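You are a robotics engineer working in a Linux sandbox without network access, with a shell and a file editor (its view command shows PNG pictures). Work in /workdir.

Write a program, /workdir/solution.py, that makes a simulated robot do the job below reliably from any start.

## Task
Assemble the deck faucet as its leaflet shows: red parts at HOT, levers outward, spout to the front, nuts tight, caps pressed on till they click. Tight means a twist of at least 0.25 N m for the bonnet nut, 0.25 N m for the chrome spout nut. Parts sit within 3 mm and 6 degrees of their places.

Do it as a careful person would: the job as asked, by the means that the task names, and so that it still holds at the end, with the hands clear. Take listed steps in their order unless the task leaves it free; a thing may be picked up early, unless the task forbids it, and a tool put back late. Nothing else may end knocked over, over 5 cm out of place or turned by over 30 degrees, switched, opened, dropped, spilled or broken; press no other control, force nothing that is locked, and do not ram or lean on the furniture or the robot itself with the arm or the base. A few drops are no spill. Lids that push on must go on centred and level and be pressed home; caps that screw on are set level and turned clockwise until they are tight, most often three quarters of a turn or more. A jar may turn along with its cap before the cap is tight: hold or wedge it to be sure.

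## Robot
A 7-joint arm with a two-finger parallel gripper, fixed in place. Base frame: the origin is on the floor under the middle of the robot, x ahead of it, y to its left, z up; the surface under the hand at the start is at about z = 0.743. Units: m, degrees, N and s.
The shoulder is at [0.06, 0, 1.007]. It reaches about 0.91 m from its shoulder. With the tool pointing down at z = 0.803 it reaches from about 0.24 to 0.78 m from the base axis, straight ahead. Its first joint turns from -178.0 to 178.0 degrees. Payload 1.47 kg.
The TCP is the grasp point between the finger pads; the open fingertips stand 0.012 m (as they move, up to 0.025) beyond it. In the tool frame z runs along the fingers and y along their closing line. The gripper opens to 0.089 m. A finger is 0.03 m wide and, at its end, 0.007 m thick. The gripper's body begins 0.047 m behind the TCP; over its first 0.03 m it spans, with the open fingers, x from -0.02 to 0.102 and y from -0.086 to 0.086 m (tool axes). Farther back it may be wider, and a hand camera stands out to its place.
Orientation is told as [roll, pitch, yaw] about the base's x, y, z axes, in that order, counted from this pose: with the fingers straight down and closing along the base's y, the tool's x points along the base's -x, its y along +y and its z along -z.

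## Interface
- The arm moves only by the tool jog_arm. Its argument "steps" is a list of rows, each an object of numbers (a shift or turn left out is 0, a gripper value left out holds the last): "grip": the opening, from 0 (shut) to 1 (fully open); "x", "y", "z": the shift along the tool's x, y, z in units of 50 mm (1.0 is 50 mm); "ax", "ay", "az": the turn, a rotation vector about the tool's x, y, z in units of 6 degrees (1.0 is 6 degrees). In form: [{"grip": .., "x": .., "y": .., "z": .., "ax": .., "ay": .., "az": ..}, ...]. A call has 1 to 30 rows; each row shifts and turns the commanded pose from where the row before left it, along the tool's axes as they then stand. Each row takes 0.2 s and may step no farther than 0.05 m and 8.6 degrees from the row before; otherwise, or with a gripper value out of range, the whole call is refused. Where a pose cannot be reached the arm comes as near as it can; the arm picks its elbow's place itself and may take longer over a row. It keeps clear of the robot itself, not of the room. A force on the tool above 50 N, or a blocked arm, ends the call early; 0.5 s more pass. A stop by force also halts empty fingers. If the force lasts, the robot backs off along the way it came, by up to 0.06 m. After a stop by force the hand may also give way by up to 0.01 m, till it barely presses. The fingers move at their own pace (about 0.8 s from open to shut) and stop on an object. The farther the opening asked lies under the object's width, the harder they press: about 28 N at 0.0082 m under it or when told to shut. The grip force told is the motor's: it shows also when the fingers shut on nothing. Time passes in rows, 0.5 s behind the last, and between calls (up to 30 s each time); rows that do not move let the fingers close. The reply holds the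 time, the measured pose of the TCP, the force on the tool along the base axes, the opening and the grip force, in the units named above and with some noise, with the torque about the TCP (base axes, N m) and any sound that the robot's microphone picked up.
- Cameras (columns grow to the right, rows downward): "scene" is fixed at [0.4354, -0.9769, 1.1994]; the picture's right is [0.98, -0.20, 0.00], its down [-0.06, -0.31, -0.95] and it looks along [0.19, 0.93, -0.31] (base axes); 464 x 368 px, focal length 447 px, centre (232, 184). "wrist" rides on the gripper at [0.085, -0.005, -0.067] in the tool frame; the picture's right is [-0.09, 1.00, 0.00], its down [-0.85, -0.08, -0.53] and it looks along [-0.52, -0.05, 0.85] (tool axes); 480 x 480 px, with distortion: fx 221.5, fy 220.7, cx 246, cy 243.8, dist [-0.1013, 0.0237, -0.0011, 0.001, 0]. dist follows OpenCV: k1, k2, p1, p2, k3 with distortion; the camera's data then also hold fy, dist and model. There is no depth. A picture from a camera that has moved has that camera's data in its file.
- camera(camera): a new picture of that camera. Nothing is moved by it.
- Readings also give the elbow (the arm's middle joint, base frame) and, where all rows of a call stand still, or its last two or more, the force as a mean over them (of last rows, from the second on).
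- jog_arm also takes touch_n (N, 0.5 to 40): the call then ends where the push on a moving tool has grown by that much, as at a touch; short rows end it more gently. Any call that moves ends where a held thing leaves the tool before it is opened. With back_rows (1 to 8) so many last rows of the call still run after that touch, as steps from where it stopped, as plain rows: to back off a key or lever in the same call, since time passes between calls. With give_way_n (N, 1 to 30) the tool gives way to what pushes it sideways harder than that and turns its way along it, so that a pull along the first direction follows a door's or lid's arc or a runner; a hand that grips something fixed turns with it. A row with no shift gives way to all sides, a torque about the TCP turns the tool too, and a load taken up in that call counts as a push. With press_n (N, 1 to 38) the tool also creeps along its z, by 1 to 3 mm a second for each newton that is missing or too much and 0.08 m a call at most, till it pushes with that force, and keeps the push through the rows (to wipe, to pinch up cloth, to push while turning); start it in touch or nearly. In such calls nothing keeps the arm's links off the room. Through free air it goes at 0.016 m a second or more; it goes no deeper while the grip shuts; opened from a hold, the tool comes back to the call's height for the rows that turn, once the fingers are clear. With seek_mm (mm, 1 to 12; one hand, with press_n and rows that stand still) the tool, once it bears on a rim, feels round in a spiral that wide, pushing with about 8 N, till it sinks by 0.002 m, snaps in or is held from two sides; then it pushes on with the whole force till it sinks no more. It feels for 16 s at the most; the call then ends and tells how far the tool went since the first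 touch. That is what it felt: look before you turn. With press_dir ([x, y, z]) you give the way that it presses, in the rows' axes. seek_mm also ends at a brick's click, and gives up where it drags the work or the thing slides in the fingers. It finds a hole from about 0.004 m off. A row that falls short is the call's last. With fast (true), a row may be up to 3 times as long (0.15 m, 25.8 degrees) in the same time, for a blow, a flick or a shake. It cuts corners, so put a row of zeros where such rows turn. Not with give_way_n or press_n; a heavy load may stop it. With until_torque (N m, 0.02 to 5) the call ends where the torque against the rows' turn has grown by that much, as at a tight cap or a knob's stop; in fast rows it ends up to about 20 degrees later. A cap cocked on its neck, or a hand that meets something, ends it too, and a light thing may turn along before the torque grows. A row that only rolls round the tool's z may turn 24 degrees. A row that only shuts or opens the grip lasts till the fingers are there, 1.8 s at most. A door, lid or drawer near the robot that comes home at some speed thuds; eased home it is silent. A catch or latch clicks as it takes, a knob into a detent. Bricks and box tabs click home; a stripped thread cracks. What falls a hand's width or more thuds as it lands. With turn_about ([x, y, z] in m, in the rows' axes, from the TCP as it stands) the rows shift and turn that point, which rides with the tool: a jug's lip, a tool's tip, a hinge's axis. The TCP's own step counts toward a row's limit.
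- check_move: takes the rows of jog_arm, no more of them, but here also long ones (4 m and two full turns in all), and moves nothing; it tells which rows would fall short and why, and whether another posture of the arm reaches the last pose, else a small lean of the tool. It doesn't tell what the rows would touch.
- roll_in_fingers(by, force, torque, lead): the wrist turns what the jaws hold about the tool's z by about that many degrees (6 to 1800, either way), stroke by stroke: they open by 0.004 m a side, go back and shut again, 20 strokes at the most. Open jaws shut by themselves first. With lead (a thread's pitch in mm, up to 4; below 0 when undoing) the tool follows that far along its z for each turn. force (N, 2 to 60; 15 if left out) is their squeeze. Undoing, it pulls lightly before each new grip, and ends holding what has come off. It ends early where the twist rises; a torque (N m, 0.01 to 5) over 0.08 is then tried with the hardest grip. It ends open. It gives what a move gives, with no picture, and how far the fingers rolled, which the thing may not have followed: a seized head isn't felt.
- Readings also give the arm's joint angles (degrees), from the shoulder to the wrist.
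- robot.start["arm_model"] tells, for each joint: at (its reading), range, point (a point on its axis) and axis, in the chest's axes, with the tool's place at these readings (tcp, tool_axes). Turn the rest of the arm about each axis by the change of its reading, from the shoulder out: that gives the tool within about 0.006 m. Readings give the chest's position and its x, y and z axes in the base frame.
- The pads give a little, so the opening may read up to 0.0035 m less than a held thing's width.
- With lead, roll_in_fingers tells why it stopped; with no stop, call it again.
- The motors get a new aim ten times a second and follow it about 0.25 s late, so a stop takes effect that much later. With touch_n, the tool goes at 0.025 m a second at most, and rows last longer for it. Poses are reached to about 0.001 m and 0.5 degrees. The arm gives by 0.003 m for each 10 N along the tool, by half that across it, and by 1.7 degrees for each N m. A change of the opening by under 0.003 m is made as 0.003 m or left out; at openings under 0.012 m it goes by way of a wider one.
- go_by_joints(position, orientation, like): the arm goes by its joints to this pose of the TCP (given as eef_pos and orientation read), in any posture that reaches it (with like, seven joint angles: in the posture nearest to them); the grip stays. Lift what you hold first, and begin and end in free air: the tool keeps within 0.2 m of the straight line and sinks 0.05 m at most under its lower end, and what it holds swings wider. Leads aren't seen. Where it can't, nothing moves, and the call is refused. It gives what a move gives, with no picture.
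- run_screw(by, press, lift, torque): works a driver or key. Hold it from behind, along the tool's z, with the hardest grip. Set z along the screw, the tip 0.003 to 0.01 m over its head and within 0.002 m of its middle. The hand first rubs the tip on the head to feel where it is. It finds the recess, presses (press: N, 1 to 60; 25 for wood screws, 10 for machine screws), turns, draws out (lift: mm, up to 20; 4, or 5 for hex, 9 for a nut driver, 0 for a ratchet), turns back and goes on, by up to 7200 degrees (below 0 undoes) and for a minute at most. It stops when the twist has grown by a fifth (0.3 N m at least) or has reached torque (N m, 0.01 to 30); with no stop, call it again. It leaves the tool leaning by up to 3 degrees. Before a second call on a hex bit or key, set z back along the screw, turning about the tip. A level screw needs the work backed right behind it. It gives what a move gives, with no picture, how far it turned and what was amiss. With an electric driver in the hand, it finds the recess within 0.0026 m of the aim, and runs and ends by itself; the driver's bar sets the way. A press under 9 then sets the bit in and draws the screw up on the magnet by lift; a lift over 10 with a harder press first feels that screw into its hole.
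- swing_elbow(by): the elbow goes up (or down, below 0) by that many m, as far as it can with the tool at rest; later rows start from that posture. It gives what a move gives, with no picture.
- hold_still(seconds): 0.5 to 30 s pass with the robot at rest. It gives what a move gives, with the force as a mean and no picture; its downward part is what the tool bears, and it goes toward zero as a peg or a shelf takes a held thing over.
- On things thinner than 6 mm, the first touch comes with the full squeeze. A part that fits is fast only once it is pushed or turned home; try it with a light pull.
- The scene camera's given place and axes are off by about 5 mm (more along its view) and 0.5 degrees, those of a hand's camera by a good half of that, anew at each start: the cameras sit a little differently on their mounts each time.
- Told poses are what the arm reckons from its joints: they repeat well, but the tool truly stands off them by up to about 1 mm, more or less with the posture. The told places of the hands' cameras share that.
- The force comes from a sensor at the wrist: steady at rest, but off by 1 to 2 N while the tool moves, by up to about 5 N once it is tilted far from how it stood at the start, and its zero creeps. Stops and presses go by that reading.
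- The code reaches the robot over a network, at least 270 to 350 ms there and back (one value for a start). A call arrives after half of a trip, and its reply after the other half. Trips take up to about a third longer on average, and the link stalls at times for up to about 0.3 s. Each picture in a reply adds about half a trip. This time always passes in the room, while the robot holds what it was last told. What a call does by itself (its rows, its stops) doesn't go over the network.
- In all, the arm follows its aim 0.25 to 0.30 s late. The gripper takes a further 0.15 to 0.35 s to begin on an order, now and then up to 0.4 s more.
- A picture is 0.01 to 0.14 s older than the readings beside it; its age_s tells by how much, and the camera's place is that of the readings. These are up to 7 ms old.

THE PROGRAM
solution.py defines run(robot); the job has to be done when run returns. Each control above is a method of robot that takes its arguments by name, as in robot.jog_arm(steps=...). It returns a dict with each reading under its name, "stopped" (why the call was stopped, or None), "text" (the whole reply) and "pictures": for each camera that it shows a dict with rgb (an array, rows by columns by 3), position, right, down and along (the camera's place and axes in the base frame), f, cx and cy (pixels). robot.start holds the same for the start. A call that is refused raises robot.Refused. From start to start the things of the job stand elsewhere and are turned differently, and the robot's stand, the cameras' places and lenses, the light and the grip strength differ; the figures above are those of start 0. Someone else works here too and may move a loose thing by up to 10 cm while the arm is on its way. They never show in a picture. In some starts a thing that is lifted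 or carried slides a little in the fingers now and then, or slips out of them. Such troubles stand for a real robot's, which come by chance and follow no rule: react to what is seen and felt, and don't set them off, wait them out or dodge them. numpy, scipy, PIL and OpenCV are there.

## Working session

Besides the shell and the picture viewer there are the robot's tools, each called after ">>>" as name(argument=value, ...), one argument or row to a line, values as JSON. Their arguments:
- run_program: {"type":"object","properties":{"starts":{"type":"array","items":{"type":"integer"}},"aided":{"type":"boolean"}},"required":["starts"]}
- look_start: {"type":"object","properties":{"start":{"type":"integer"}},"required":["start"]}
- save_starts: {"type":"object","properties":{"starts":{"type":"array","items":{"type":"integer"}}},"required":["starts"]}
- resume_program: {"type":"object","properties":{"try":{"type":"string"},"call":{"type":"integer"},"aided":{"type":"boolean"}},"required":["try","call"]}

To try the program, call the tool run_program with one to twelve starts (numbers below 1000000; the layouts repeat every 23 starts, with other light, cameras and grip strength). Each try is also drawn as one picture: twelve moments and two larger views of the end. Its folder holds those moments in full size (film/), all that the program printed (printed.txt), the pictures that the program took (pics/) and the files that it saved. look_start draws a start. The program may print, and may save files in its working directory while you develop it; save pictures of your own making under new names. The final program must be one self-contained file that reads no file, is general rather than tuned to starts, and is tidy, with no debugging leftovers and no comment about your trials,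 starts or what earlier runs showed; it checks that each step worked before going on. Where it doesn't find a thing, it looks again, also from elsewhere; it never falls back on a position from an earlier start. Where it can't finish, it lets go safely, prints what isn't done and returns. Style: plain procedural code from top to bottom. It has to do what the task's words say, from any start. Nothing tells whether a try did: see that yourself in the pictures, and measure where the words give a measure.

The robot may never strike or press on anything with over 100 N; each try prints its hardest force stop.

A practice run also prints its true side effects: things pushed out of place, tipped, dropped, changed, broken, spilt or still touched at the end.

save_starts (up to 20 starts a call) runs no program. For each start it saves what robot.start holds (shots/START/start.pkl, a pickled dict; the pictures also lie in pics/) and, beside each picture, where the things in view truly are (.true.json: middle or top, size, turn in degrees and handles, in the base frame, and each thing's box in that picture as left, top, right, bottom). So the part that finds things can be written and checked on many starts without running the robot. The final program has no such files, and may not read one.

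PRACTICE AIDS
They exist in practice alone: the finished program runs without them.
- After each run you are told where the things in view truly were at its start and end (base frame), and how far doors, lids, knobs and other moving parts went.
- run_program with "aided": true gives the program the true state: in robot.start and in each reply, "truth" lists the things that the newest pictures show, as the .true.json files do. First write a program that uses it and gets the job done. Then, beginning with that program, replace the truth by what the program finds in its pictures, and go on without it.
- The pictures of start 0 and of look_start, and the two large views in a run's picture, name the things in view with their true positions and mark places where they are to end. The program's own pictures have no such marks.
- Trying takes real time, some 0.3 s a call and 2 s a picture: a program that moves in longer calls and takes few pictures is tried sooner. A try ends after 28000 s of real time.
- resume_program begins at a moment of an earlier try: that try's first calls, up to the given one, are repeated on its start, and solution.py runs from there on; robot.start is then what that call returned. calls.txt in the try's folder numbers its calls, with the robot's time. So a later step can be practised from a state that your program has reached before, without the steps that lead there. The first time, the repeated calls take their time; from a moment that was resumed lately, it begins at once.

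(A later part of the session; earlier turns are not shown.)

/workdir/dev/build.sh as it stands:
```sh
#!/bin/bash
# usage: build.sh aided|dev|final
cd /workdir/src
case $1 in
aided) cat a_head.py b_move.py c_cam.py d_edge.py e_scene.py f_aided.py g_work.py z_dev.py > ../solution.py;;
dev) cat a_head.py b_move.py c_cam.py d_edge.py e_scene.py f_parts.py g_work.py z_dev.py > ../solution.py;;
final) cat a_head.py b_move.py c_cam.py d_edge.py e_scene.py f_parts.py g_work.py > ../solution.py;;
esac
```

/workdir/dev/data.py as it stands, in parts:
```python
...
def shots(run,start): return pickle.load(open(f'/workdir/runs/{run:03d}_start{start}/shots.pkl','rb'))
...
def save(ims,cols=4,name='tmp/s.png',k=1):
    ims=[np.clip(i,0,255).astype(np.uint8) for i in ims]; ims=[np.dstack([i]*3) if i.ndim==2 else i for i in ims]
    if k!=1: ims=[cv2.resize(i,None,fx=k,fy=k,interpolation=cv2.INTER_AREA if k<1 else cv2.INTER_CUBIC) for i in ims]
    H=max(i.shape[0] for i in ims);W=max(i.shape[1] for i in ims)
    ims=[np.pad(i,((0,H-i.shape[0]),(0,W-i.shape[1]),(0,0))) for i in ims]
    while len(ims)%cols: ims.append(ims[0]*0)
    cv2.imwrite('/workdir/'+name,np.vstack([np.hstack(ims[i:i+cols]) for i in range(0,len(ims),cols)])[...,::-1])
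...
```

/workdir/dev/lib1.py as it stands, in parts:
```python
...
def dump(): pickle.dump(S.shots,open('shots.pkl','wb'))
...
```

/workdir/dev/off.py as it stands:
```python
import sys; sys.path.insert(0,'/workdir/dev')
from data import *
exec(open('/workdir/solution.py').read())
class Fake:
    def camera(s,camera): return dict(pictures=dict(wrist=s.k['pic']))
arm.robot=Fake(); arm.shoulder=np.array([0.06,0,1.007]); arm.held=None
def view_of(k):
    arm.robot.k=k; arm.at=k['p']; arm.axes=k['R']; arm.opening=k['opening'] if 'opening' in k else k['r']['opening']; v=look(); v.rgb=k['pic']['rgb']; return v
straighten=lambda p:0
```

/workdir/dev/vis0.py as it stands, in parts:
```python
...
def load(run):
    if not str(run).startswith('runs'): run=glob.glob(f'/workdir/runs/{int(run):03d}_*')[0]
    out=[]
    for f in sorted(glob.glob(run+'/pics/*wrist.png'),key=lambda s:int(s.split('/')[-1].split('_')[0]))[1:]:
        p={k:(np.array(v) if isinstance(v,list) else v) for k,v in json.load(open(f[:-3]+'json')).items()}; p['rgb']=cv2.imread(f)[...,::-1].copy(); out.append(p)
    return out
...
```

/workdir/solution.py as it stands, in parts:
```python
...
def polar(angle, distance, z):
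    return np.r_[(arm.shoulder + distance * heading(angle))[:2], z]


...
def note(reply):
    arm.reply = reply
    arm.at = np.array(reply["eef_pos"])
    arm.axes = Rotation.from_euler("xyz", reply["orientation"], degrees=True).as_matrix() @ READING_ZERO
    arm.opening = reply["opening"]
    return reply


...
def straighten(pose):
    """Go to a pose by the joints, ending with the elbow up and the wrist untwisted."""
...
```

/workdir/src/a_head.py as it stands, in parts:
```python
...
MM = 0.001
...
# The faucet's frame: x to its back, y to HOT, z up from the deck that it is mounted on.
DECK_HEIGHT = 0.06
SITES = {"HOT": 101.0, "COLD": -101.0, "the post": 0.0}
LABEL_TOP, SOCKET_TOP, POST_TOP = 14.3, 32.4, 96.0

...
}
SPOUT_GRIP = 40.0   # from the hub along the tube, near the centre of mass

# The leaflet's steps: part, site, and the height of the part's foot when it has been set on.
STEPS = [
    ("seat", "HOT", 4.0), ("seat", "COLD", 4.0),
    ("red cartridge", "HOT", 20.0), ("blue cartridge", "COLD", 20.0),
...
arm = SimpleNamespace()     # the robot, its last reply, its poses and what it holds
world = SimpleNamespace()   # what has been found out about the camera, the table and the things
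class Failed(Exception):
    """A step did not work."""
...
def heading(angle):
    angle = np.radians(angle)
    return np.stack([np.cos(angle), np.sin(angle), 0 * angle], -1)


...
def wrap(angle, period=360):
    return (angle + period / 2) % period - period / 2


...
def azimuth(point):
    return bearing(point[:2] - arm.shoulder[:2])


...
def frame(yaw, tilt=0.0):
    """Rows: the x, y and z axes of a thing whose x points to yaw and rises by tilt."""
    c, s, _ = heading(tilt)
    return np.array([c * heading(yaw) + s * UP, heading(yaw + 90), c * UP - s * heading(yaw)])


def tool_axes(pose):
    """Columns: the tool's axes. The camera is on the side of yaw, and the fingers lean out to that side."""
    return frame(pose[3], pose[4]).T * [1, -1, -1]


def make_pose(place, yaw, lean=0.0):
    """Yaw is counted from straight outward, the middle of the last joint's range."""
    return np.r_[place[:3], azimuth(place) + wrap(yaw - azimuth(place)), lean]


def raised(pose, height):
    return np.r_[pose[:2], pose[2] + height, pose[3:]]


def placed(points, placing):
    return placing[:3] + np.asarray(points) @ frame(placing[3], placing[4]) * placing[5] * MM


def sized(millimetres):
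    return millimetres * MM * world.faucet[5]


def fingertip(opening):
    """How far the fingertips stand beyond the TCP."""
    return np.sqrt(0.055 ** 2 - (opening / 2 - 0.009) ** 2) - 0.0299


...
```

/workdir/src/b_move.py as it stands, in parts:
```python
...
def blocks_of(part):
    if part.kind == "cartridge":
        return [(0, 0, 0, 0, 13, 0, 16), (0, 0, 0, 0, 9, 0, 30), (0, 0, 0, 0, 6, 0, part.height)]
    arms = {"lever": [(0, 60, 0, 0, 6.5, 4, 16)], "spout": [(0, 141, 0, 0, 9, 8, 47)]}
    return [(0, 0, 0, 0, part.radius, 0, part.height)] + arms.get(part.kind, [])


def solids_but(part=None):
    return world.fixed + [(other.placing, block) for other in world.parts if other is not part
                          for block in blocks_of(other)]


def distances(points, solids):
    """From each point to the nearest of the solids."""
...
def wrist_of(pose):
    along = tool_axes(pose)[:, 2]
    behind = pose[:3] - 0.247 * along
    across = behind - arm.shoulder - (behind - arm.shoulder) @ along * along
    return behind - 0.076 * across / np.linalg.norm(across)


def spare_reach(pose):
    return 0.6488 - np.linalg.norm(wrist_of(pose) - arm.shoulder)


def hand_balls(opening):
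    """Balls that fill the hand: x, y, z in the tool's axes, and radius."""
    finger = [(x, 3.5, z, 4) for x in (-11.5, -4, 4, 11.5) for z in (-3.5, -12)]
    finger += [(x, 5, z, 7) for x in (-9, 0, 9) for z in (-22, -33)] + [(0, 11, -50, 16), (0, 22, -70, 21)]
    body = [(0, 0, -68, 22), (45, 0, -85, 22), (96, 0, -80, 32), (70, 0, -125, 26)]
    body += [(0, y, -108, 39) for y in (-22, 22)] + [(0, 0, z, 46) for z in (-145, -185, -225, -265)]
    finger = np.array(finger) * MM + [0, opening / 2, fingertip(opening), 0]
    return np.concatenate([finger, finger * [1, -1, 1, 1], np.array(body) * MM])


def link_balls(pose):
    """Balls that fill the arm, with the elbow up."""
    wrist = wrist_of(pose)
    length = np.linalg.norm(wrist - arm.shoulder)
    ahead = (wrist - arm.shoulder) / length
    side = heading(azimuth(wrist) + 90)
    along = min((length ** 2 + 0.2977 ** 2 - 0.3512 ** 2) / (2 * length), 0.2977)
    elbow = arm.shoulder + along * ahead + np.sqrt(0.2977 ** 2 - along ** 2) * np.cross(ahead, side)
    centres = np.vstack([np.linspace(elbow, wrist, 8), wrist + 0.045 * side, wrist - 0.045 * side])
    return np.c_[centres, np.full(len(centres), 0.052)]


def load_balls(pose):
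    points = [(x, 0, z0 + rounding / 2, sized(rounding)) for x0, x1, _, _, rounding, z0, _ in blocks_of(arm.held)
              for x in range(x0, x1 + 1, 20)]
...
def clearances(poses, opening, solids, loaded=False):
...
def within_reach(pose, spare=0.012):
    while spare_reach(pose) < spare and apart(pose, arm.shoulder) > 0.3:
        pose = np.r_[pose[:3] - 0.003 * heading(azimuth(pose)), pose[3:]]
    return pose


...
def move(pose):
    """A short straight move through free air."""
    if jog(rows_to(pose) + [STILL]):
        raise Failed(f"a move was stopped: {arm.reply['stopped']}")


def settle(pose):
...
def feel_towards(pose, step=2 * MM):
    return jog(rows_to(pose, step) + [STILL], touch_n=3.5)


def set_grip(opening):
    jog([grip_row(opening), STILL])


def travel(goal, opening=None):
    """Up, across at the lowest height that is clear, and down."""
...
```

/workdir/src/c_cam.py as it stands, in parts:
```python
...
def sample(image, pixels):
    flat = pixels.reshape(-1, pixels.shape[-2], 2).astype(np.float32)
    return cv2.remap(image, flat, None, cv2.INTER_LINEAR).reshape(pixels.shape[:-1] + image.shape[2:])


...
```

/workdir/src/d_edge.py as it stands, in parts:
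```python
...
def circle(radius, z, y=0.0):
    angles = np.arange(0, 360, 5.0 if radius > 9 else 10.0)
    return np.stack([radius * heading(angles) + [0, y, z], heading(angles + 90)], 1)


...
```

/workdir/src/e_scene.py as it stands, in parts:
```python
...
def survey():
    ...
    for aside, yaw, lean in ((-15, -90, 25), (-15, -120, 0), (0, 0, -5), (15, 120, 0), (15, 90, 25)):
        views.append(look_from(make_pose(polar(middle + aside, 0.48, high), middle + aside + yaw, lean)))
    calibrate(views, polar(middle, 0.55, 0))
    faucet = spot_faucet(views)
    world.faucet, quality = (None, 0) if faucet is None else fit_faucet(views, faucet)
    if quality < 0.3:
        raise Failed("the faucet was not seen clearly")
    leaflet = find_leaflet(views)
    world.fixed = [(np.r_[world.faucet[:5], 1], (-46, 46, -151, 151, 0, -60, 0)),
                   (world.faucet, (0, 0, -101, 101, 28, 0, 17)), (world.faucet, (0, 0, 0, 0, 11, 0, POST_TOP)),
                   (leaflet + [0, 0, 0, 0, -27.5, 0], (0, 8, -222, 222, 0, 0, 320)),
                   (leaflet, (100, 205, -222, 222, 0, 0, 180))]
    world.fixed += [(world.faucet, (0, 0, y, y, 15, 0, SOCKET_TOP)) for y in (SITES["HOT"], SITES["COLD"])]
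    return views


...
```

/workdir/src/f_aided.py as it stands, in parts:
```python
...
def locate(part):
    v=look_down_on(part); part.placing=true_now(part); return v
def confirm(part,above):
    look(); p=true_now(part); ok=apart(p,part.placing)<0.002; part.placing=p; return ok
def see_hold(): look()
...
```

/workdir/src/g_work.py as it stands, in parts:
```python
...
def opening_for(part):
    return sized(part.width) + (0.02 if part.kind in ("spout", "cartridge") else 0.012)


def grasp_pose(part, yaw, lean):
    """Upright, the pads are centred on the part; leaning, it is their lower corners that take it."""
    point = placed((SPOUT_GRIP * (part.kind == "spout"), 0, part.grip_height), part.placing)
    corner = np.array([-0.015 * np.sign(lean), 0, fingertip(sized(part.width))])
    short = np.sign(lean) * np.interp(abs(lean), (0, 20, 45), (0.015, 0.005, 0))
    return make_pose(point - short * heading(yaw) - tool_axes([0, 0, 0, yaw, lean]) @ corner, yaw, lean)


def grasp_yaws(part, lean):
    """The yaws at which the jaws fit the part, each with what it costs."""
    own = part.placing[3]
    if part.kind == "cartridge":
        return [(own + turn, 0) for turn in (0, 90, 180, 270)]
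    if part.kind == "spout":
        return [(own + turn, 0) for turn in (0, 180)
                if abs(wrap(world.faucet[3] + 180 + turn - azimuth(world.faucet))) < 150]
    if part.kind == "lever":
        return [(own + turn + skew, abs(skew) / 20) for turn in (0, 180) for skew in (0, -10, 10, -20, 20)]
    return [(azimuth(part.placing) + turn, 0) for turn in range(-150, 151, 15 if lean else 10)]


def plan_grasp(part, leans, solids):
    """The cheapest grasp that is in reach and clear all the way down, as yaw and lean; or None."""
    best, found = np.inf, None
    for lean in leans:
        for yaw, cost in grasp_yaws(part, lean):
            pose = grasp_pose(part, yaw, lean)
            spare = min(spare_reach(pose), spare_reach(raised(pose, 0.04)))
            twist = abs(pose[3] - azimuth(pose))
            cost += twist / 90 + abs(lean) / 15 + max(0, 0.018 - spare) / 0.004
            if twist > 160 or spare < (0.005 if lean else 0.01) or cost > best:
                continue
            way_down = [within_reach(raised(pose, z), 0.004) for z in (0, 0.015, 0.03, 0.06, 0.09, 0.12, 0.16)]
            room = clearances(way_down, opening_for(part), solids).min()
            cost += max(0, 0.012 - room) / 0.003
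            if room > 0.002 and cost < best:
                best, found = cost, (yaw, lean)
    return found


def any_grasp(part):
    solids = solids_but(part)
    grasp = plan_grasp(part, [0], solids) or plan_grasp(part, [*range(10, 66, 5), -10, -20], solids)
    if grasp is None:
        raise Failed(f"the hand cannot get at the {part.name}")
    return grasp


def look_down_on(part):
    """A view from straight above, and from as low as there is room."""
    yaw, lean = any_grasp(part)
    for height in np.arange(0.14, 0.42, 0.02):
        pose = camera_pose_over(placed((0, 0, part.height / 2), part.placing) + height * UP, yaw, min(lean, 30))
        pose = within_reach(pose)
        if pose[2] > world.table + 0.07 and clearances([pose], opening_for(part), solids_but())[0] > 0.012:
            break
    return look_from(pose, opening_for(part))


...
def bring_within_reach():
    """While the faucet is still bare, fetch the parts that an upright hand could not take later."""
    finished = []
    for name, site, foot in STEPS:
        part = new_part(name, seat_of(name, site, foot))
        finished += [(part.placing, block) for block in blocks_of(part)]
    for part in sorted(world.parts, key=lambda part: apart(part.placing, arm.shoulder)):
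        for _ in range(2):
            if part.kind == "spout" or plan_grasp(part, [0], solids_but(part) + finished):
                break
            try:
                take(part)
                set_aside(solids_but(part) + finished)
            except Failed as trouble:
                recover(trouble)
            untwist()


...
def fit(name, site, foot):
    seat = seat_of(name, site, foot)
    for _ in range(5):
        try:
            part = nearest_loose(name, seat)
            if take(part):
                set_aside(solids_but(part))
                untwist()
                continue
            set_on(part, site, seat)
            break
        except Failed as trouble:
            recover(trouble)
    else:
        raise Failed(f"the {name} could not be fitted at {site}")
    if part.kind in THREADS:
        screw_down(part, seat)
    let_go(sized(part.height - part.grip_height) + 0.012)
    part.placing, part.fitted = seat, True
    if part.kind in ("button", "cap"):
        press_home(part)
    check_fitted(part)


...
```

View /workdir/tmp/s.png

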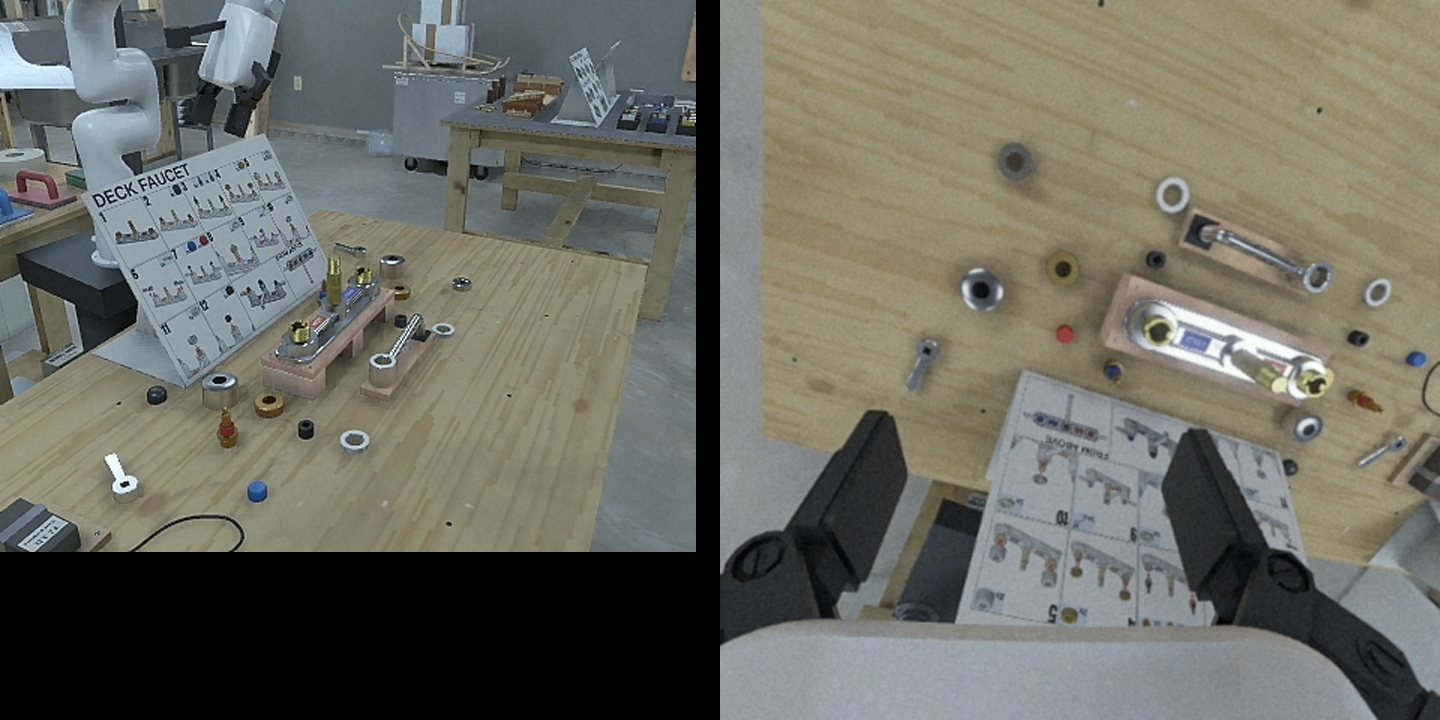

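```bash
cd /workdir && python - <<'E'
def sub(f,a,b):
    s=open(f).read(); assert s.count(a)==1,(f,a,s.count(a)); open(f,'w').write(s.replace(a,b))
open('dev/ed.py','w').write('''def sub(f,a,b,n=1):
    f='/workdir/src/'+f+'.py'; s=open(f).read(); assert s.count(a)==n,(f,a,s.count(a)); open(f,'w').write(s.replace(a,b))
def func(f,name,new):
    """replace a whole top-level function"""
    import re
    f='/workdir/src/'+f+'.py'; s=open(f).read(); m=re.search(r'^def '+name+r'\\(.*?(?=\\n\\n\\n|\\n\\Z)',s,re.S|re.M); assert m,name
    s=s[:m.start()]+new.strip('\\n')+s[m.end():] if new.strip() else s[:m.start()-3]+s[m.end():]
    open(f,'w').write(s)
''')
exec(open('dev/ed.py').read())
func('b_move','link_balls','''
def link_balls(pose):
    """Balls that fill the cranked forearm, with the elbow up."""
    wrist = wrist_of(pose)
    length = np.linalg.norm(wrist - arm.shoulder)
    ahead = (wrist - arm.shoulder) / length
    side = heading(azimuth(wrist) + 90)
    along = min((length ** 2 + 0.2977 ** 2 - 0.3512 ** 2) / (2 * length), 0.2977)
    elbow = arm.shoulder + along * ahead + np.sqrt(0.2977 ** 2 - along ** 2) * np.cross(ahead, side)
    crank = (elbow + wrist) / 2 + 0.1 * np.cross(wrist - elbow, side)
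    centres = np.vstack([np.linspace(elbow, crank, 5), np.linspace(crank, wrist, 5),
                         wrist + 0.045 * side, wrist - 0.045 * side])
    return np.c_[centres, np.full(len(centres), 0.049)]
''')
sub('a_head','DECK_HEIGHT = 0.06\n','DECK_HEIGHT = 0.06\nSTAND = (-45, 45, -150, 150, 0, -60, 0)\n')
sub('e_scene','(-46, 46, -151, 151, 0, -60, 0)','STAND')
func('g_work','grasp_pose','''
def grasp_pose(part, yaw, lean, aside):
    """Upright, the pads stand aside from the part's middle as told; leaning, their lower corners take it."""
    point = placed((SPOUT_GRIP * (part.kind == "spout"), 0, part.grip_height), part.placing)
    corner = np.array([-0.015 * np.sign(lean), 0, fingertip(sized(part.width))])
    aside -= np.sign(lean) * np.interp(abs(lean), (0, 20, 45), (0.015, 0.005, 0))
    return make_pose(point + aside * heading(yaw) - tool_axes([0, 0, 0, yaw, lean]) @ corner, yaw, lean)
''')
func('g_work','plan_grasp','''
def plan_grasp(part, styles, solids, least_room=0.002):
    """The cheapest grasp that is in reach and clear all the way down, as yaw, lean and aside; or None."""
    best, found = np.inf, None
    for lean, aside in styles:
        for yaw, cost in grasp_yaws(part, lean):
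            pose = grasp_pose(part, yaw, lean, aside)
            spare = min(spare_reach(pose), spare_reach(raised(pose, 0.04)))
            twist = abs(pose[3] - azimuth(pose))
            cost += twist / 90 + abs(lean) / 15 + abs(aside) / 0.008 + max(0, 0.018 - spare) / 0.004
            if twist > 160 or spare < (0.005 if lean else 0.01) or cost > best:
                continue
            way_down = [within_reach(raised(pose, z), 0.004) for z in (0, 0.015, 0.03, 0.06, 0.09, 0.12, 0.16)]
            room = clearances(way_down, opening_for(part), solids).min()
            cost += max(0, 0.012 - room) / 0.003
            if room > least_room and cost < best:
                best, found = cost, (yaw, lean, aside)
    return found
''')
sub('g_work','plan_grasp(part, [0], solids) or plan_grasp(part, [*range(10, 66, 5), -10, -20], solids)','plan_grasp(part, PLAIN_GRASP, solids, 0.004) or plan_grasp(part, PLAIN_GRASP + ODD_GRASPS, solids)')
sub('g_work','    yaw, lean = any_grasp(part)\n    for height','    yaw, lean, _ = any_grasp(part)\n    for height')
sub('g_work','plan_grasp(part, [0], solids_but(part) + finished)','plan_grasp(part, PLAIN_GRASP, solids_but(part) + finished, 0.006)')
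sub('a_head','near the centre of mass\n','''near the centre of mass
# How far the hand leans and stands aside. A part that needs an odd grasp is first moved to a better place.
PLAIN_GRASP = [(0, 0)]
ODD_GRASPS = [(0, aside * MM) for aside in (-4, 4, -8, 8)] + [(lean, 0) for lean in (*range(10, 66, 5), -10, -20)]
''')
func('g_work','take','''
def off_the_stand(part):
    """The shift that takes a part out from under the rim of the faucet's stand."""
    place = frame(world.faucet[3]) @ (part.placing[:3] - world.faucet[:3])
    corner = np.array([STAND[1], STAND[3], np.inf]) * MM
    away = (place - place.clip(-corner, corner)) @ frame(world.faucet[3])
    return away * max(0, (sized(part.radius) + 0.008) / (np.linalg.norm(away) + 1e-6) - 1)


def take(part):
    """Grip and lift the part. Tells whether the grasp is a plain one."""
    for _ in range(4):
        above = locate(part)
        grasp = any_grasp(part)
        rise = sized(max(block[6] for block in blocks_of(part)) - part.grip_height) + 0.012
        travel(raised(grasp_pose(part, *grasp), rise), opening_for(part))
        if confirm(part, above):
            break
    else:
        raise Failed(f"the {part.name} was not seen clearly")
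    pose = grasp_pose(part, *grasp)
    move(raised(pose, rise - 0.008))
    if feel_towards(pose, 3 * MM) and arm.at[2] > pose[2] + 2.5 * MM:
        raise Failed(f"the fingers met something over the {part.name}")
    settle(raised(pose, max(0, arm.pose[2] - pose[2])))
    set_grip(0)
    if not -3.5 * MM < arm.opening - sized(part.width) < 2.5 * MM:
        set_grip(opening_for(part))
        raise Failed(f"the fingers did not close on the {part.name}")
    arm.held = part
    offset = frame(pose[3]) @ (part.placing[:3] - arm.at) * [1, 0, 1]
    arm.hold = np.r_[offset, wrap(part.placing[3] - pose[3]), part.placing[4:]]
    if part.kind in ("cartridge", "spout"):
        arm.hold[3] = 90 * round(arm.hold[3] / 90)
    arm.hold_seen = see_hold()
    move(raised(pose, rise) + np.r_[off_the_stand(part), 0, 0])
    return grasp[1:] in PLAIN_GRASP
''')
sub('g_work','            if take(part):','            if not take(part):')
E
dev/build.sh aided
cat > tmp/b.py <<'E'
exec(open('dev/off.py').read())
W=pickle.load(open('tmp/w16.pkl','rb'))
for s in W:
    vars(world).update(W[s]); world.fixed[0]=(world.fixed[0][0],STAND); out=[]; t=time.time()
    for p in world.parts:
        try:
            y,l,a=any_grasp(p); P=grasp_pose(p,y,l,a); c=clearances([raised(P,z) for z in (0,.015,.03)],opening_for(p),solids_but(p)).min()
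            if l or a or c<0.008: out.append('%s t%d l%d a%d c%d'%(p.kind,P[3]-azimuth(P),l,a*1000,c*1000))
        except Failed as e: out.append('FAIL '+p.name)
    print(s,round(time.time()-t),'; '.join(out))
E
python tmp/b.py
```

```text
1 2 seat t20 l0 a0 c7; cartridge t-47 l0 a8 c11; lever t23 l35 a0 c73; FAIL bonnet nut; spout nut t0 l15 a0 c29; cap t45 l25 a0 c12
2 1 seat t0 l10 a0 c22; lever t15 l10 a0 c14; ring t0 l25 a0 c12; ring t29 l10 a0 c17; button t-15 l30 a0 c4; spout nut t0 l10 a0 c34
3 2 seat t0 l15 a0 c9; seat t-80 l0 a0 c6; cover t30 l45 a0 c15; lever t13 l35 a0 c58
4 2 seat t-140 l0 a0 c4; cover t0 l20 a0 c47; lever t28 l20 a0 c62; bonnet nut t89 l0 a4 c6; spout nut t0 l10 a0 c40
5 3 lever t-27 l10 a0 c12; seat t20 l0 a-4 c2; cover t0 l15 a0 c50; lever t47 l65 a0 c128; bonnet nut t50 l0 a0 c7; spout nut t0 l10 a0 c11; FAIL cap
6 2 FAIL ring; cover t0 l40 a0 c12; lever t15 l15 a0 c55
7 1 cartridge t-36 l0 a8 c9; seat t10 l0 a0 c6; cover t0 l15 a0 c33; spout nut t0 l20 a0 c79
8 2 cartridge t-7 l10 a0 c15; cover t0 l25 a0 c28; ring t10 l0 a0 c5; bonnet nut t-50 l0 a0 c2; spout nut t0 l30 a0 c53
9 2 lever t-45 l20 a0 c29; seat t-69 l0 a8 c11; cover t0 l30 a0 c28; spout nut t0 l10 a0 c26; cap t0 l10 a0 c41
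10 1 lever t16 l0 a8 c9; cover t0 l15 a0 c32; lever t41 l45 a0 c27; bonnet nut t0 l10 a0 c31; spout nut t0 l15 a0 c29
11 1 cover t0 l35 a0 c43; bonnet nut t0 l10 a0 c17; spout nut t0 l10 a0 c18
12 2 lever t-35 l10 a0 c11; cover t0 l35 a0 c57; bonnet nut t0 l10 a0 c44; spout nut t-15 l30 a0 c13; cap t-149 l0 a8 c9
```

```bash
cd /workdir && cat src/{a_head,b_move,c_cam}.py > solution.py && cat >> solution.py <<'E'


import pickle
def run(robot):
    arm.robot, arm.held = robot, None
    note(robot.start)
    arm.aim, arm.aim_axes = arm.at, arm.axes
    arm.shoulder = np.add(robot.start["chest position"], robot.start["arm_model"]["point"][0])
    world.mount, world.table, world.fixed, world.parts = np.zeros(6), 0.743, [], []
    straighten(make_pose(polar(-45,0.45,1.1),-45)); out=[]
    for yaw,o in ((0,0.04),(-90,0.04),(-90,0.06),(90,0.04)):
        travel(make_pose(np.array([0.44,-0.60,1.09]),yaw),o); set_grip(o)
        out.append(dict(pic=robot.camera(camera='scene')['pictures']['scene'],p=arm.at,R=arm.axes,opening=arm.opening,pose=arm.pose))
    pickle.dump(out,open('shots.pkl','wb'))
E
```

```text
(no output)
```

>>> run_program(
  starts=[0],
  aided=true,
)

```text
start 0: the program crashed; ended at 8 s after 3 calls; force stops 0; side effects: none; picture: runs/017_start0/film.png
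truly, at the start (base frame, m): rubber valve seat middle [0.52, 0.131, 0.751], turned -129.0 degrees; red valve cartridge middle [0.633, -0.301, 0.769], turned -86.0 degrees; chrome valve cover middle [0.72, 0.17, 0.759], turned -69.0 degrees; faucet lever middle [0.672, 0.382, 0.751], turned 19.0 degrees; white bearing ring middle [0.488, 0.096, 0.747], turned -87.0 degrees; rubber valve seat middle [0.661, 0.277, 0.751], turned -112.0 degrees; blue valve cartridge middle [0.601, 0.222, 0.769], turned -102.0 degrees; chrome valve cover middle [0.877, -0.268, 0.759], turned -99.0 degrees; faucet lever middle [0.805, -0.418, 0.751], turned 30.0 degrees; white bearing ring middle [0.549, -0.323, 0.747], turned -39.0 degrees; swing spout middle [0.55, -0.047, 0.778], turned 5.0 degrees; bonnet nut middle [0.615, 0.168, 0.75], turned -56.0 degrees; red index button middle [0.559, -0.214, 0.749], turned -90.0 degrees; bonnet nut middle [0.693, -0.356, 0.75], turned -75.0 degrees; blue index button middle [0.657, -0.242, 0.749], turned -104.0 degrees; chrome spout nut middle [0.839, -0.217, 0.749], turned -55.0 degrees
truly, at the end (base frame, m): rubber valve seat middle [0.52, 0.131, 0.751], turned -129.0 degrees; red valve cartridge middle [0.633, -0.301, 0.769], turned -86.0 degrees; faucet lever middle [0.672, 0.382, 0.751], turned 19.0 degrees; white bearing ring middle [0.488, 0.096, 0.747], turned -87.0 degrees; rubber valve seat middle [0.661, 0.277, 0.751], turned -112.0 degrees; blue valve cartridge middle [0.601, 0.222, 0.769], turned -102.0 degrees; chrome valve cover middle [0.877, -0.268, 0.759], turned -99.0 degrees; faucet lever middle [0.805, -0.418, 0.751], turned 30.0 degrees; white bearing ring middle [0.549, -0.323, 0.747], turned -39.0 degrees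; swing spout middle [0.55, -0.047, 0.778], turned 5.0 degrees; bonnet nut middle [0.615, 0.168, 0.75], turned -56.0 degrees; red index button middle [0.559, -0.214, 0.749], turned -90.0 degrees; bonnet nut middle [0.693, -0.356, 0.75], turned -75.0 degrees; blue index button middle [0.657, -0.242, 0.749], turned -104.0 degrees; chrome spout nut middle [0.839, -0.217, 0.749], turned -55.0 degrees
Traceback (most recent call last):
  File "solution.py", line 451, in run
    travel(make_pose(np.array([0.44,-0.60,1.09]),yaw),o); set_grip(o)
    ~~~~~~^^^^^^^^^^^^^^^^^^^^^^^^^^^^^^^^^^^^^^^^^^^^^^
  File "solution.py", line 327, in travel
    raise Failed("the arm did not get where it was sent")
<run_path>.Failed: the arm did not get where it was sent
```

```bash
cd /workdir && dev/build.sh aided; rm -f tmp/s.png && cat > tmp/c.py <<'E'
exec(open('dev/off.py').read())
ims=[]
for k in shots(17,0):
    p=k['pic']; K=2
    def pr(X):
        d=X-p['position']; z=d@p['along']; return (np.stack([d@p['right'],d@p['down']],-1)/z[...,None]*p['f']+[p['cx'],p['cy']]),z
    im=cv2.resize((255*(p['rgb']/255.)**.7).astype(np.uint8),None,fx=K,fy=K,interpolation=cv2.INTER_CUBIC)
    h=hand_balls(k['opening']); c,z=pr(k['p']+h[:,:3]@k['R'].T)
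    for q,r in zip(c,h[:,3]/z*p['f']): cv2.circle(im,tuple((q*K).astype(int).tolist()),int(r*K),(0,255,0),1)
    ims.append(im[:640,:700])
save(ims,2)
E
python tmp/c.py
```

```text
Traceback (most recent call last):
  File "/workdir/tmp/c.py", line 3, in <module>
    for k in shots(17,0):
             ~~~~~^^^^^^
  File "/workdir/dev/data.py", line 3, in shots
    def shots(run,start): return pickle.load(open(f'/workdir/runs/{run:03d}_start{start}/shots.pkl','rb'))
                                             ~~~~^^^^^^^^^^^^^^^^^^^^^^^^^^^^^^^^^^^^^^^^^^^^^^^^^^^^^^^^
FileNotFoundError: [Errno 2] No such file or directory: '/workdir/runs/017_start0/shots.pkl'
```

View /workdir/tmp/s.png

```text
The path /workdir/tmp/s.png does not exist. Please provide a valid path.
```

```bash
cd /workdir && cat src/{a_head,b_move,c_cam}.py > solution.py && cat >> solution.py <<'E'


import pickle
def run(robot):
    arm.robot, arm.held = robot, None
    note(robot.start)
    arm.aim, arm.aim_axes = arm.at, arm.axes
    arm.shoulder = np.add(robot.start["chest position"], robot.start["arm_model"]["point"][0])
    world.mount, world.table, world.fixed, world.parts = np.zeros(6), 0.743, [], []
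    straighten(make_pose(polar(-45,0.45,1.1),-45)); out=[]
    for yaw,o in ((6,0.04),(-84,0.04),(-84,0.06),(96,0.04)):
        travel(within_reach(make_pose(np.array([0.39,-0.52,1.03]),yaw)),o); set_grip(o)
        out.append(dict(pic=robot.camera(camera='scene')['pictures']['scene'],p=arm.at,R=arm.axes,opening=arm.opening,pose=arm.pose))
    pickle.dump(out,open('shots.pkl','wb'))
E
```

```text
(no output)
```

>>> run_program(
  starts=[0],
  aided=true,
)

```text
start 0: the program ran to its end; ended at 29 s after 14 calls; force stops 0; side effects: none; picture: runs/018_start0/film.png
truly, at the start (base frame, m): rubber valve seat middle [0.52, 0.131, 0.751], turned -129.0 degrees; red valve cartridge middle [0.633, -0.301, 0.769], turned -86.0 degrees; chrome valve cover middle [0.72, 0.17, 0.759], turned -69.0 degrees; faucet lever middle [0.672, 0.382, 0.751], turned 19.0 degrees; white bearing ring middle [0.488, 0.096, 0.747], turned -87.0 degrees; rubber valve seat middle [0.661, 0.277, 0.751], turned -112.0 degrees; blue valve cartridge middle [0.601, 0.222, 0.769], turned -102.0 degrees; chrome valve cover middle [0.877, -0.268, 0.759], turned -99.0 degrees; faucet lever middle [0.805, -0.418, 0.751], turned 30.0 degrees; white bearing ring middle [0.549, -0.323, 0.747], turned -39.0 degrees; swing spout middle [0.55, -0.047, 0.778], turned 5.0 degrees; bonnet nut middle [0.615, 0.168, 0.75], turned -56.0 degrees; red index button middle [0.559, -0.214, 0.749], turned -90.0 degrees; bonnet nut middle [0.693, -0.356, 0.75], turned -75.0 degrees; blue index button middle [0.657, -0.242, 0.749], turned -104.0 degrees; chrome spout nut middle [0.839, -0.217, 0.749], turned -55.0 degrees
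truly, at the end (base frame, m): rubber valve seat middle [0.52, 0.131, 0.751], turned -129.0 degrees; red valve cartridge middle [0.633, -0.301, 0.769], turned -86.0 degrees; faucet lever middle [0.672, 0.382, 0.751], turned 19.0 degrees; white bearing ring middle [0.488, 0.096, 0.747], turned -87.0 degrees; rubber valve seat middle [0.661, 0.277, 0.751], turned -112.0 degrees; blue valve cartridge middle [0.601, 0.222, 0.769], turned -102.0 degrees; chrome valve cover middle [0.877, -0.268, 0.759], turned -99.0 degrees; faucet lever middle [0.805, -0.418, 0.751], turned 30.0 degrees; white bearing ring middle [0.549, -0.323, 0.747], turned -39.0 degrees; swing spout middle [0.55, -0.047, 0.778], turned 5.0 degrees; bonnet nut middle [0.615, 0.168, 0.75], turned -56.0 degrees; red index button middle [0.559, -0.214, 0.749], turned -90.0 degrees; bonnet nut middle [0.693, -0.356, 0.75], turned -75.0 degrees; blue index button middle [0.657, -0.242, 0.749], turned -104.0 degrees; chrome spout nut middle [0.839, -0.217, 0.749], turned -55.0 degrees
```

```bash
cd /workdir && dev/build.sh aided; rm -f tmp/s.png; sed -i 's/shots(17/shots(18/; s/K=2/K=3/; s/ims.append(im\[:640,:700\])/ims.append(im[0:700,100:640])/' tmp/c.py; python tmp/c.py
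```

```text
(no output)
```

View /workdir/tmp/s.png

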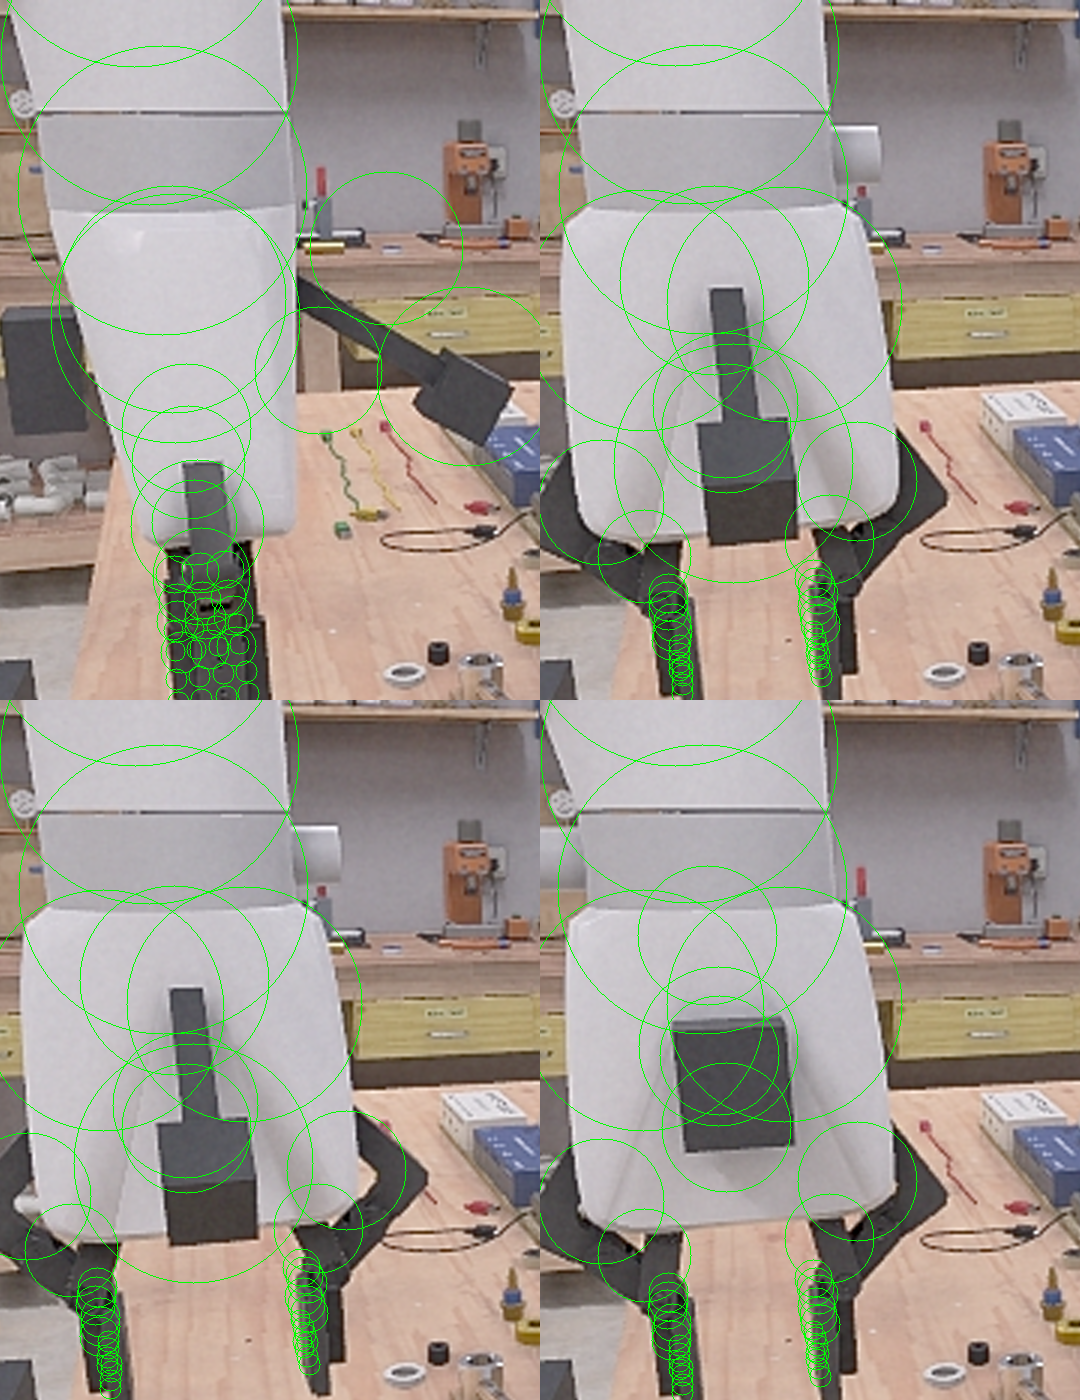

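```bash
cd /workdir && rm -f tmp/s.png && cat > tmp/c.py <<'E'
exec(open('dev/off.py').read())
ims=[]; K=3
for k,ax in zip(shots(18,0),(0,1,1)):
    p=k['pic']
    def pr(X):
        d=X-p['position']; z=d@p['along']; return (np.stack([d@p['right'],d@p['down']],-1)/z[...,None]*p['f']+[p['cx'],p['cy']])
    u0,u1=(-110,120) if ax==0 else (-90,90)
    Z,U=np.meshgrid(np.arange(-190,40,1/K),np.arange(u0,u1,1/K),indexing='ij'); P=np.zeros(Z.shape+(3,)); P[...,2]=Z; P[...,ax]=U
    im=np.ascontiguousarray(sample((255*(p['rgb']/255.)**.6).astype(np.uint8),pr(k['p']+P*MM@k['R'].T)))
    for z in range(-180,40,10):
        for u in range(u0+10,u1,10): cv2.circle(im,((u-u0)*K,(z+190)*K),1+(u%50==0 and z%50==0)*2,(255,0,0) if u==0 or z==0 else (0,200,255),-1)
    if len(sys.argv)>1:
        for b in hand_balls(k['opening'])*1000: cv2.circle(im,(int((b[ax]-u0)*K),int((b[2]+190)*K)),int(b[3]*K),(0,255,0),1)
    ims.append(im)
save([np.hstack(ims)],1)
E
python tmp/c.py
```

```text
(no output)
```

View /workdir/tmp/s.png

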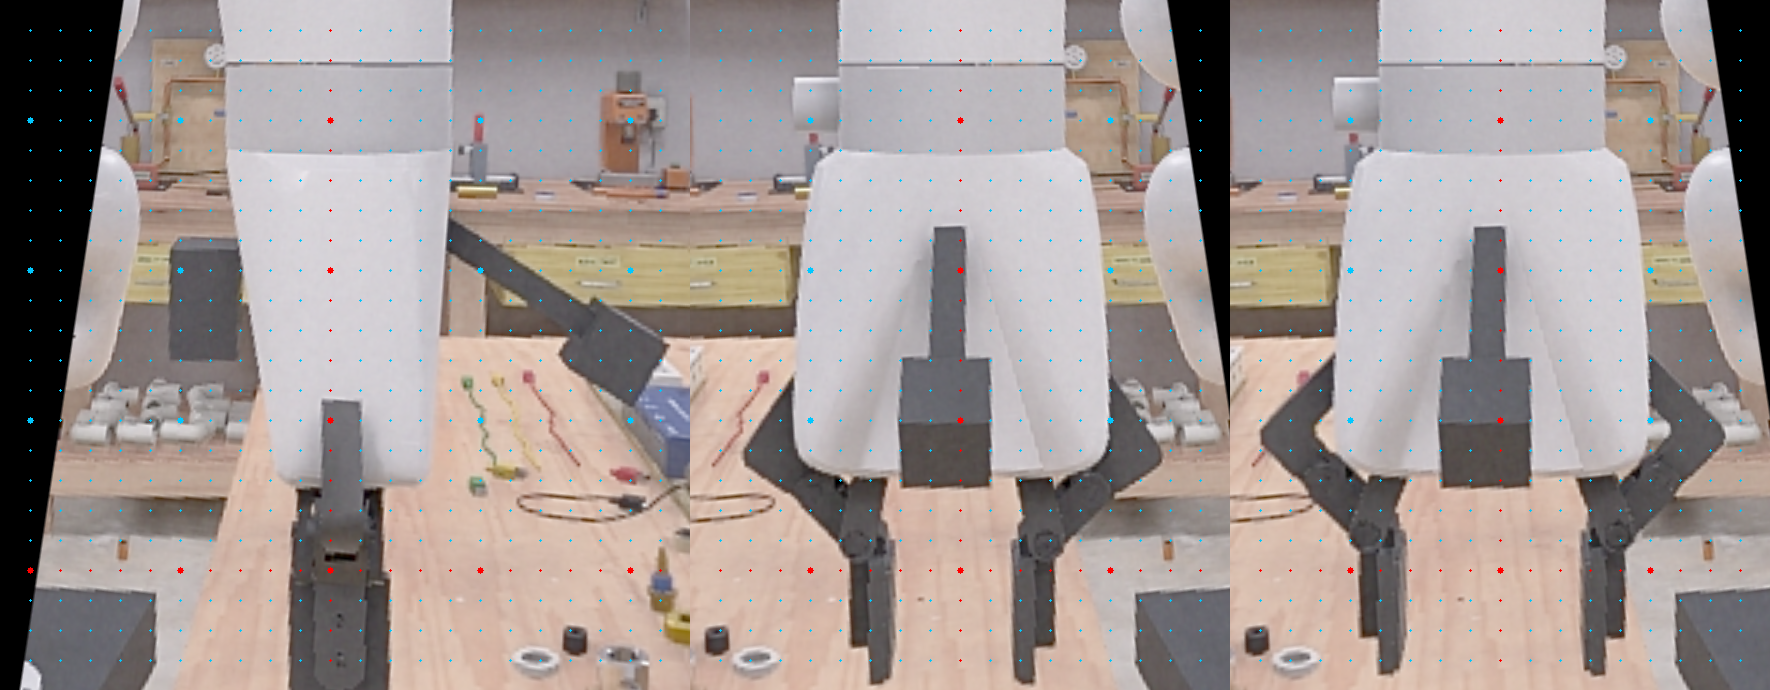

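```bash
cd /workdir && python - <<'E'
exec(open('dev/ed.py').read())
func('b_move','hand_balls','''
def hand_balls(opening):
    """Balls that fill the hand: x, y, z in the tool's axes, and radius."""
    finger = [(x, 3.5, z, 4) for x in (-11.5, -4, 4, 11.5) for z in (-3.5, -14, -26)]
    finger += [(0, 7, -16, 8), (0, 7, -27, 8), (-7, 10, -40, 8), (7, 10, -40, 8)]
    finger += [(0, 7, -52, 15), (0, 21, -52, 10), (0, 31, -61, 10), (0, 40, -70, 10)]
    body = [(0, y, -66, 23) for y in (-31, -10, 10, 31)] + [(0, y, -95, 30) for y in (-24, 0, 24)]
    body += [(0, y, z, 38) for y in (-16, 16) for z in (-128, -160)] + [(0, 0, z, 46) for z in (-200, -235, -270)]
    body += [(-39, 0, -96, 26), (92, -5, -78, 21), (70, -5, -95, 9), (52, -5, -108, 9)]
    finger = np.array(finger) * MM + [0, opening / 2, fingertip(opening), 0]
    return np.concatenate([finger, finger * [1, -1, 1, 1], np.array(body) * MM])
''')
sub('g_work','''    return [(azimuth(part.placing) + turn, 0) for turn in range(-150, 151, 15 if lean else 10)]''','''    return [(world.faucet[3] + turn, 0) for turn in range(0, 360, 15 if lean else 10)]''')
E
dev/build.sh aided; python tmp/b.py
```

```text
1 2 cartridge t-47 l0 a0 c4; lever t23 l35 a0 c75; bonnet nut t-2 l0 a0 c3; spout nut t-2 l15 a0 c29; cap t36 l20 a0 c11
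2 1 seat t-3 l10 a0 c22; lever t15 l10 a0 c14; ring t-6 l25 a0 c12; ring t28 l10 a0 c17; button t-25 l35 a0 c5; spout nut t-1 l10 a0 c34
3 1 seat t16 l0 a0 c7; cover t22 l40 a0 c11; lever t13 l35 a0 c56
4 2 seat t23 l0 a-8 c7; cover t-1 l20 a0 c43; lever t28 l20 a0 c57; bonnet nut t82 l0 a0 c6; spout nut t-3 l10 a0 c44
5 3 lever t-27 l10 a0 c9; seat t23 l0 a-4 c4; cover t0 l15 a0 c48; lever t47 l65 a0 c128; spout nut t-35 l10 a0 c12; FAIL cap
6 2 ring t0 l0 a-8 c5; cover t9 l40 a0 c20; lever t15 l15 a0 c55
7 1 cartridge t-36 l0 a8 c10; seat t17 l0 a0 c6; cover t0 l15 a0 c33; spout nut t3 l20 a0 c56
8 1 cartridge t-7 l10 a0 c16; cover t1 l25 a0 c28; bonnet nut t-45 l0 a0 c4; spout nut t3 l30 a0 c47
9 1 lever t-45 l20 a0 c25; seat t-66 l0 a0 c5; cover t-1 l30 a0 c25; spout nut t-2 l10 a0 c26; cap t-1 l10 a0 c40
10 1 lever t16 l0 a8 c9; cover t0 l15 a0 c32; lever t41 l45 a0 c26; bonnet nut t6 l10 a0 c34; spout nut t-2 l15 a0 c29
11 0 cover t-2 l35 a0 c34; bonnet nut t1 l10 a0 c23; spout nut t-3 l10 a0 c16
12 1 lever t-45 l10 a0 c12; cover t3 l35 a0 c52; bonnet nut t3 l10 a0 c43; spout nut t-24 l30 a0 c21; cap t-157 l0 a0 c4
```

```bash
cd /workdir && cat > tmp/c.py <<'E'
exec(open('dev/off.py').read())
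W=pickle.load(open('tmp/w16.pkl','rb')); vars(world).update(W[5]); world.fixed[0]=(world.fixed[0][0],STAND)
p=[p for p in world.parts if p.kind=='cap'][0]; S=solids_but(p); h=hand_balls(opening_for(p)); R=[]
print(frame(world.faucet[3])@(world.fixed[3][0][:3]-world.faucet[:3]),world.fixed[3][0][3]-world.faucet[3])
for l in (-5,0,5,10,15):
  for a in (-8,-4,0,4,8):
    for t in range(-180,180,5):
        P=grasp_pose(p,world.faucet[3]+t,l,a*MM); D=np.array([np.min([distances(raised(P,z)[:3]+h[:,:3]@tool_axes(P).T,[s])-h[:,3] for z in (0,.03)],0) for s in S[:7]])
        R.append((D.min().round(4),l,a,t,round(P[3]-azimuth(P)),round(spare_reach(P),3),[int(i) for i in np.unravel_index(D.argmin(),D.shape)]))
for r in sorted(R)[::-1][:12]: print(r)
E
python tmp/c.py
```

```text
[ 0.1281  0.0092 -0.0602] -3.717266917488293
(np.float64(0.0036), 10, -8, -180, -163, np.float64(-0.023), [0, 29])
(np.float64(0.0024), 5, 8, 5, 22, np.float64(0.039), [6, 54])
(np.float64(0.0022), 5, 8, 0, 17, np.float64(0.039), [6, 54])
(np.float64(0.0022), 5, 8, -5, 12, np.float64(0.039), [6, 54])
(np.float64(0.0019), 15, -8, -180, -163, np.float64(-0.045), [0, 29])
(np.float64(0.0017), 5, 4, 0, 17, np.float64(0.043), [6, 54])
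(np.float64(0.0016), 10, -8, 175, -168, np.float64(-0.024), [0, 29])
(np.float64(0.0016), 10, -8, -175, -158, np.float64(-0.022), [0, 9])
(np.float64(0.0015), 5, -8, -170, -153, np.float64(0.0), [0, 9])
(np.float64(0.0013), 5, -4, -180, -163, np.float64(0.002), [6, 55])
(np.float64(0.0011), 5, 8, 10, 27, np.float64(0.038), [0, 36])
(np.float64(0.0011), 5, 8, -10, 7, np.float64(0.04), [0, 16])
```

```bash
cd /workdir && python - <<'E'
exec(open('dev/ed.py').read())
sub('b_move','[(-39, 0, -96, 26), (92','[(-44, -7, -95, 18), (-44, 7, -95, 18), (92')
sub('a_head','ODD_GRASPS = [(0, aside * MM) for aside in (-4, 4, -8, 8)] + [(lean, 0) for lean in (*range(10, 66, 5), -10, -20)]',
'''ODD_GRASPS = [(lean, aside * MM) for lean in (0, 5) for aside in (-4, 4, -8, 8)]
ODD_GRASPS += [(lean, 0) for lean in (*range(10, 71, 5), -10, -20)]''')
sub('g_work','plan_grasp(part, PLAIN_GRASP + ODD_GRASPS, solids)','plan_grasp(part, PLAIN_GRASP + ODD_GRASPS, solids, -0.002)')
sub('g_work','least_room=0.002','least_room')
sub('g_work','cost += max(0, 0.012 - room) / 0.003','cost += max(0, 0.012 - room) / 0.003 + max(0, 0.004 - room) / 0.0005')
E
dev/build.sh aided; python tmp/b.py | grep -E "^(2|5|6) "
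```

```text
2 1 seat t-3 l10 a0 c22; lever t15 l10 a0 c14; ring t-6 l25 a0 c12; ring t28 l10 a0 c17; button t-25 l35 a0 c5; spout nut t-1 l10 a0 c34
5 4 lever t-27 l5 a-8 c11; seat t23 l0 a-4 c4; cover t0 l15 a0 c48; lever t47 l65 a0 c128; spout nut t9 l5 a-4 c12; cap t16 l5 a8 c3
6 2 ring t0 l0 a-8 c5; cover t9 l40 a0 c20; lever t15 l15 a0 c55
```

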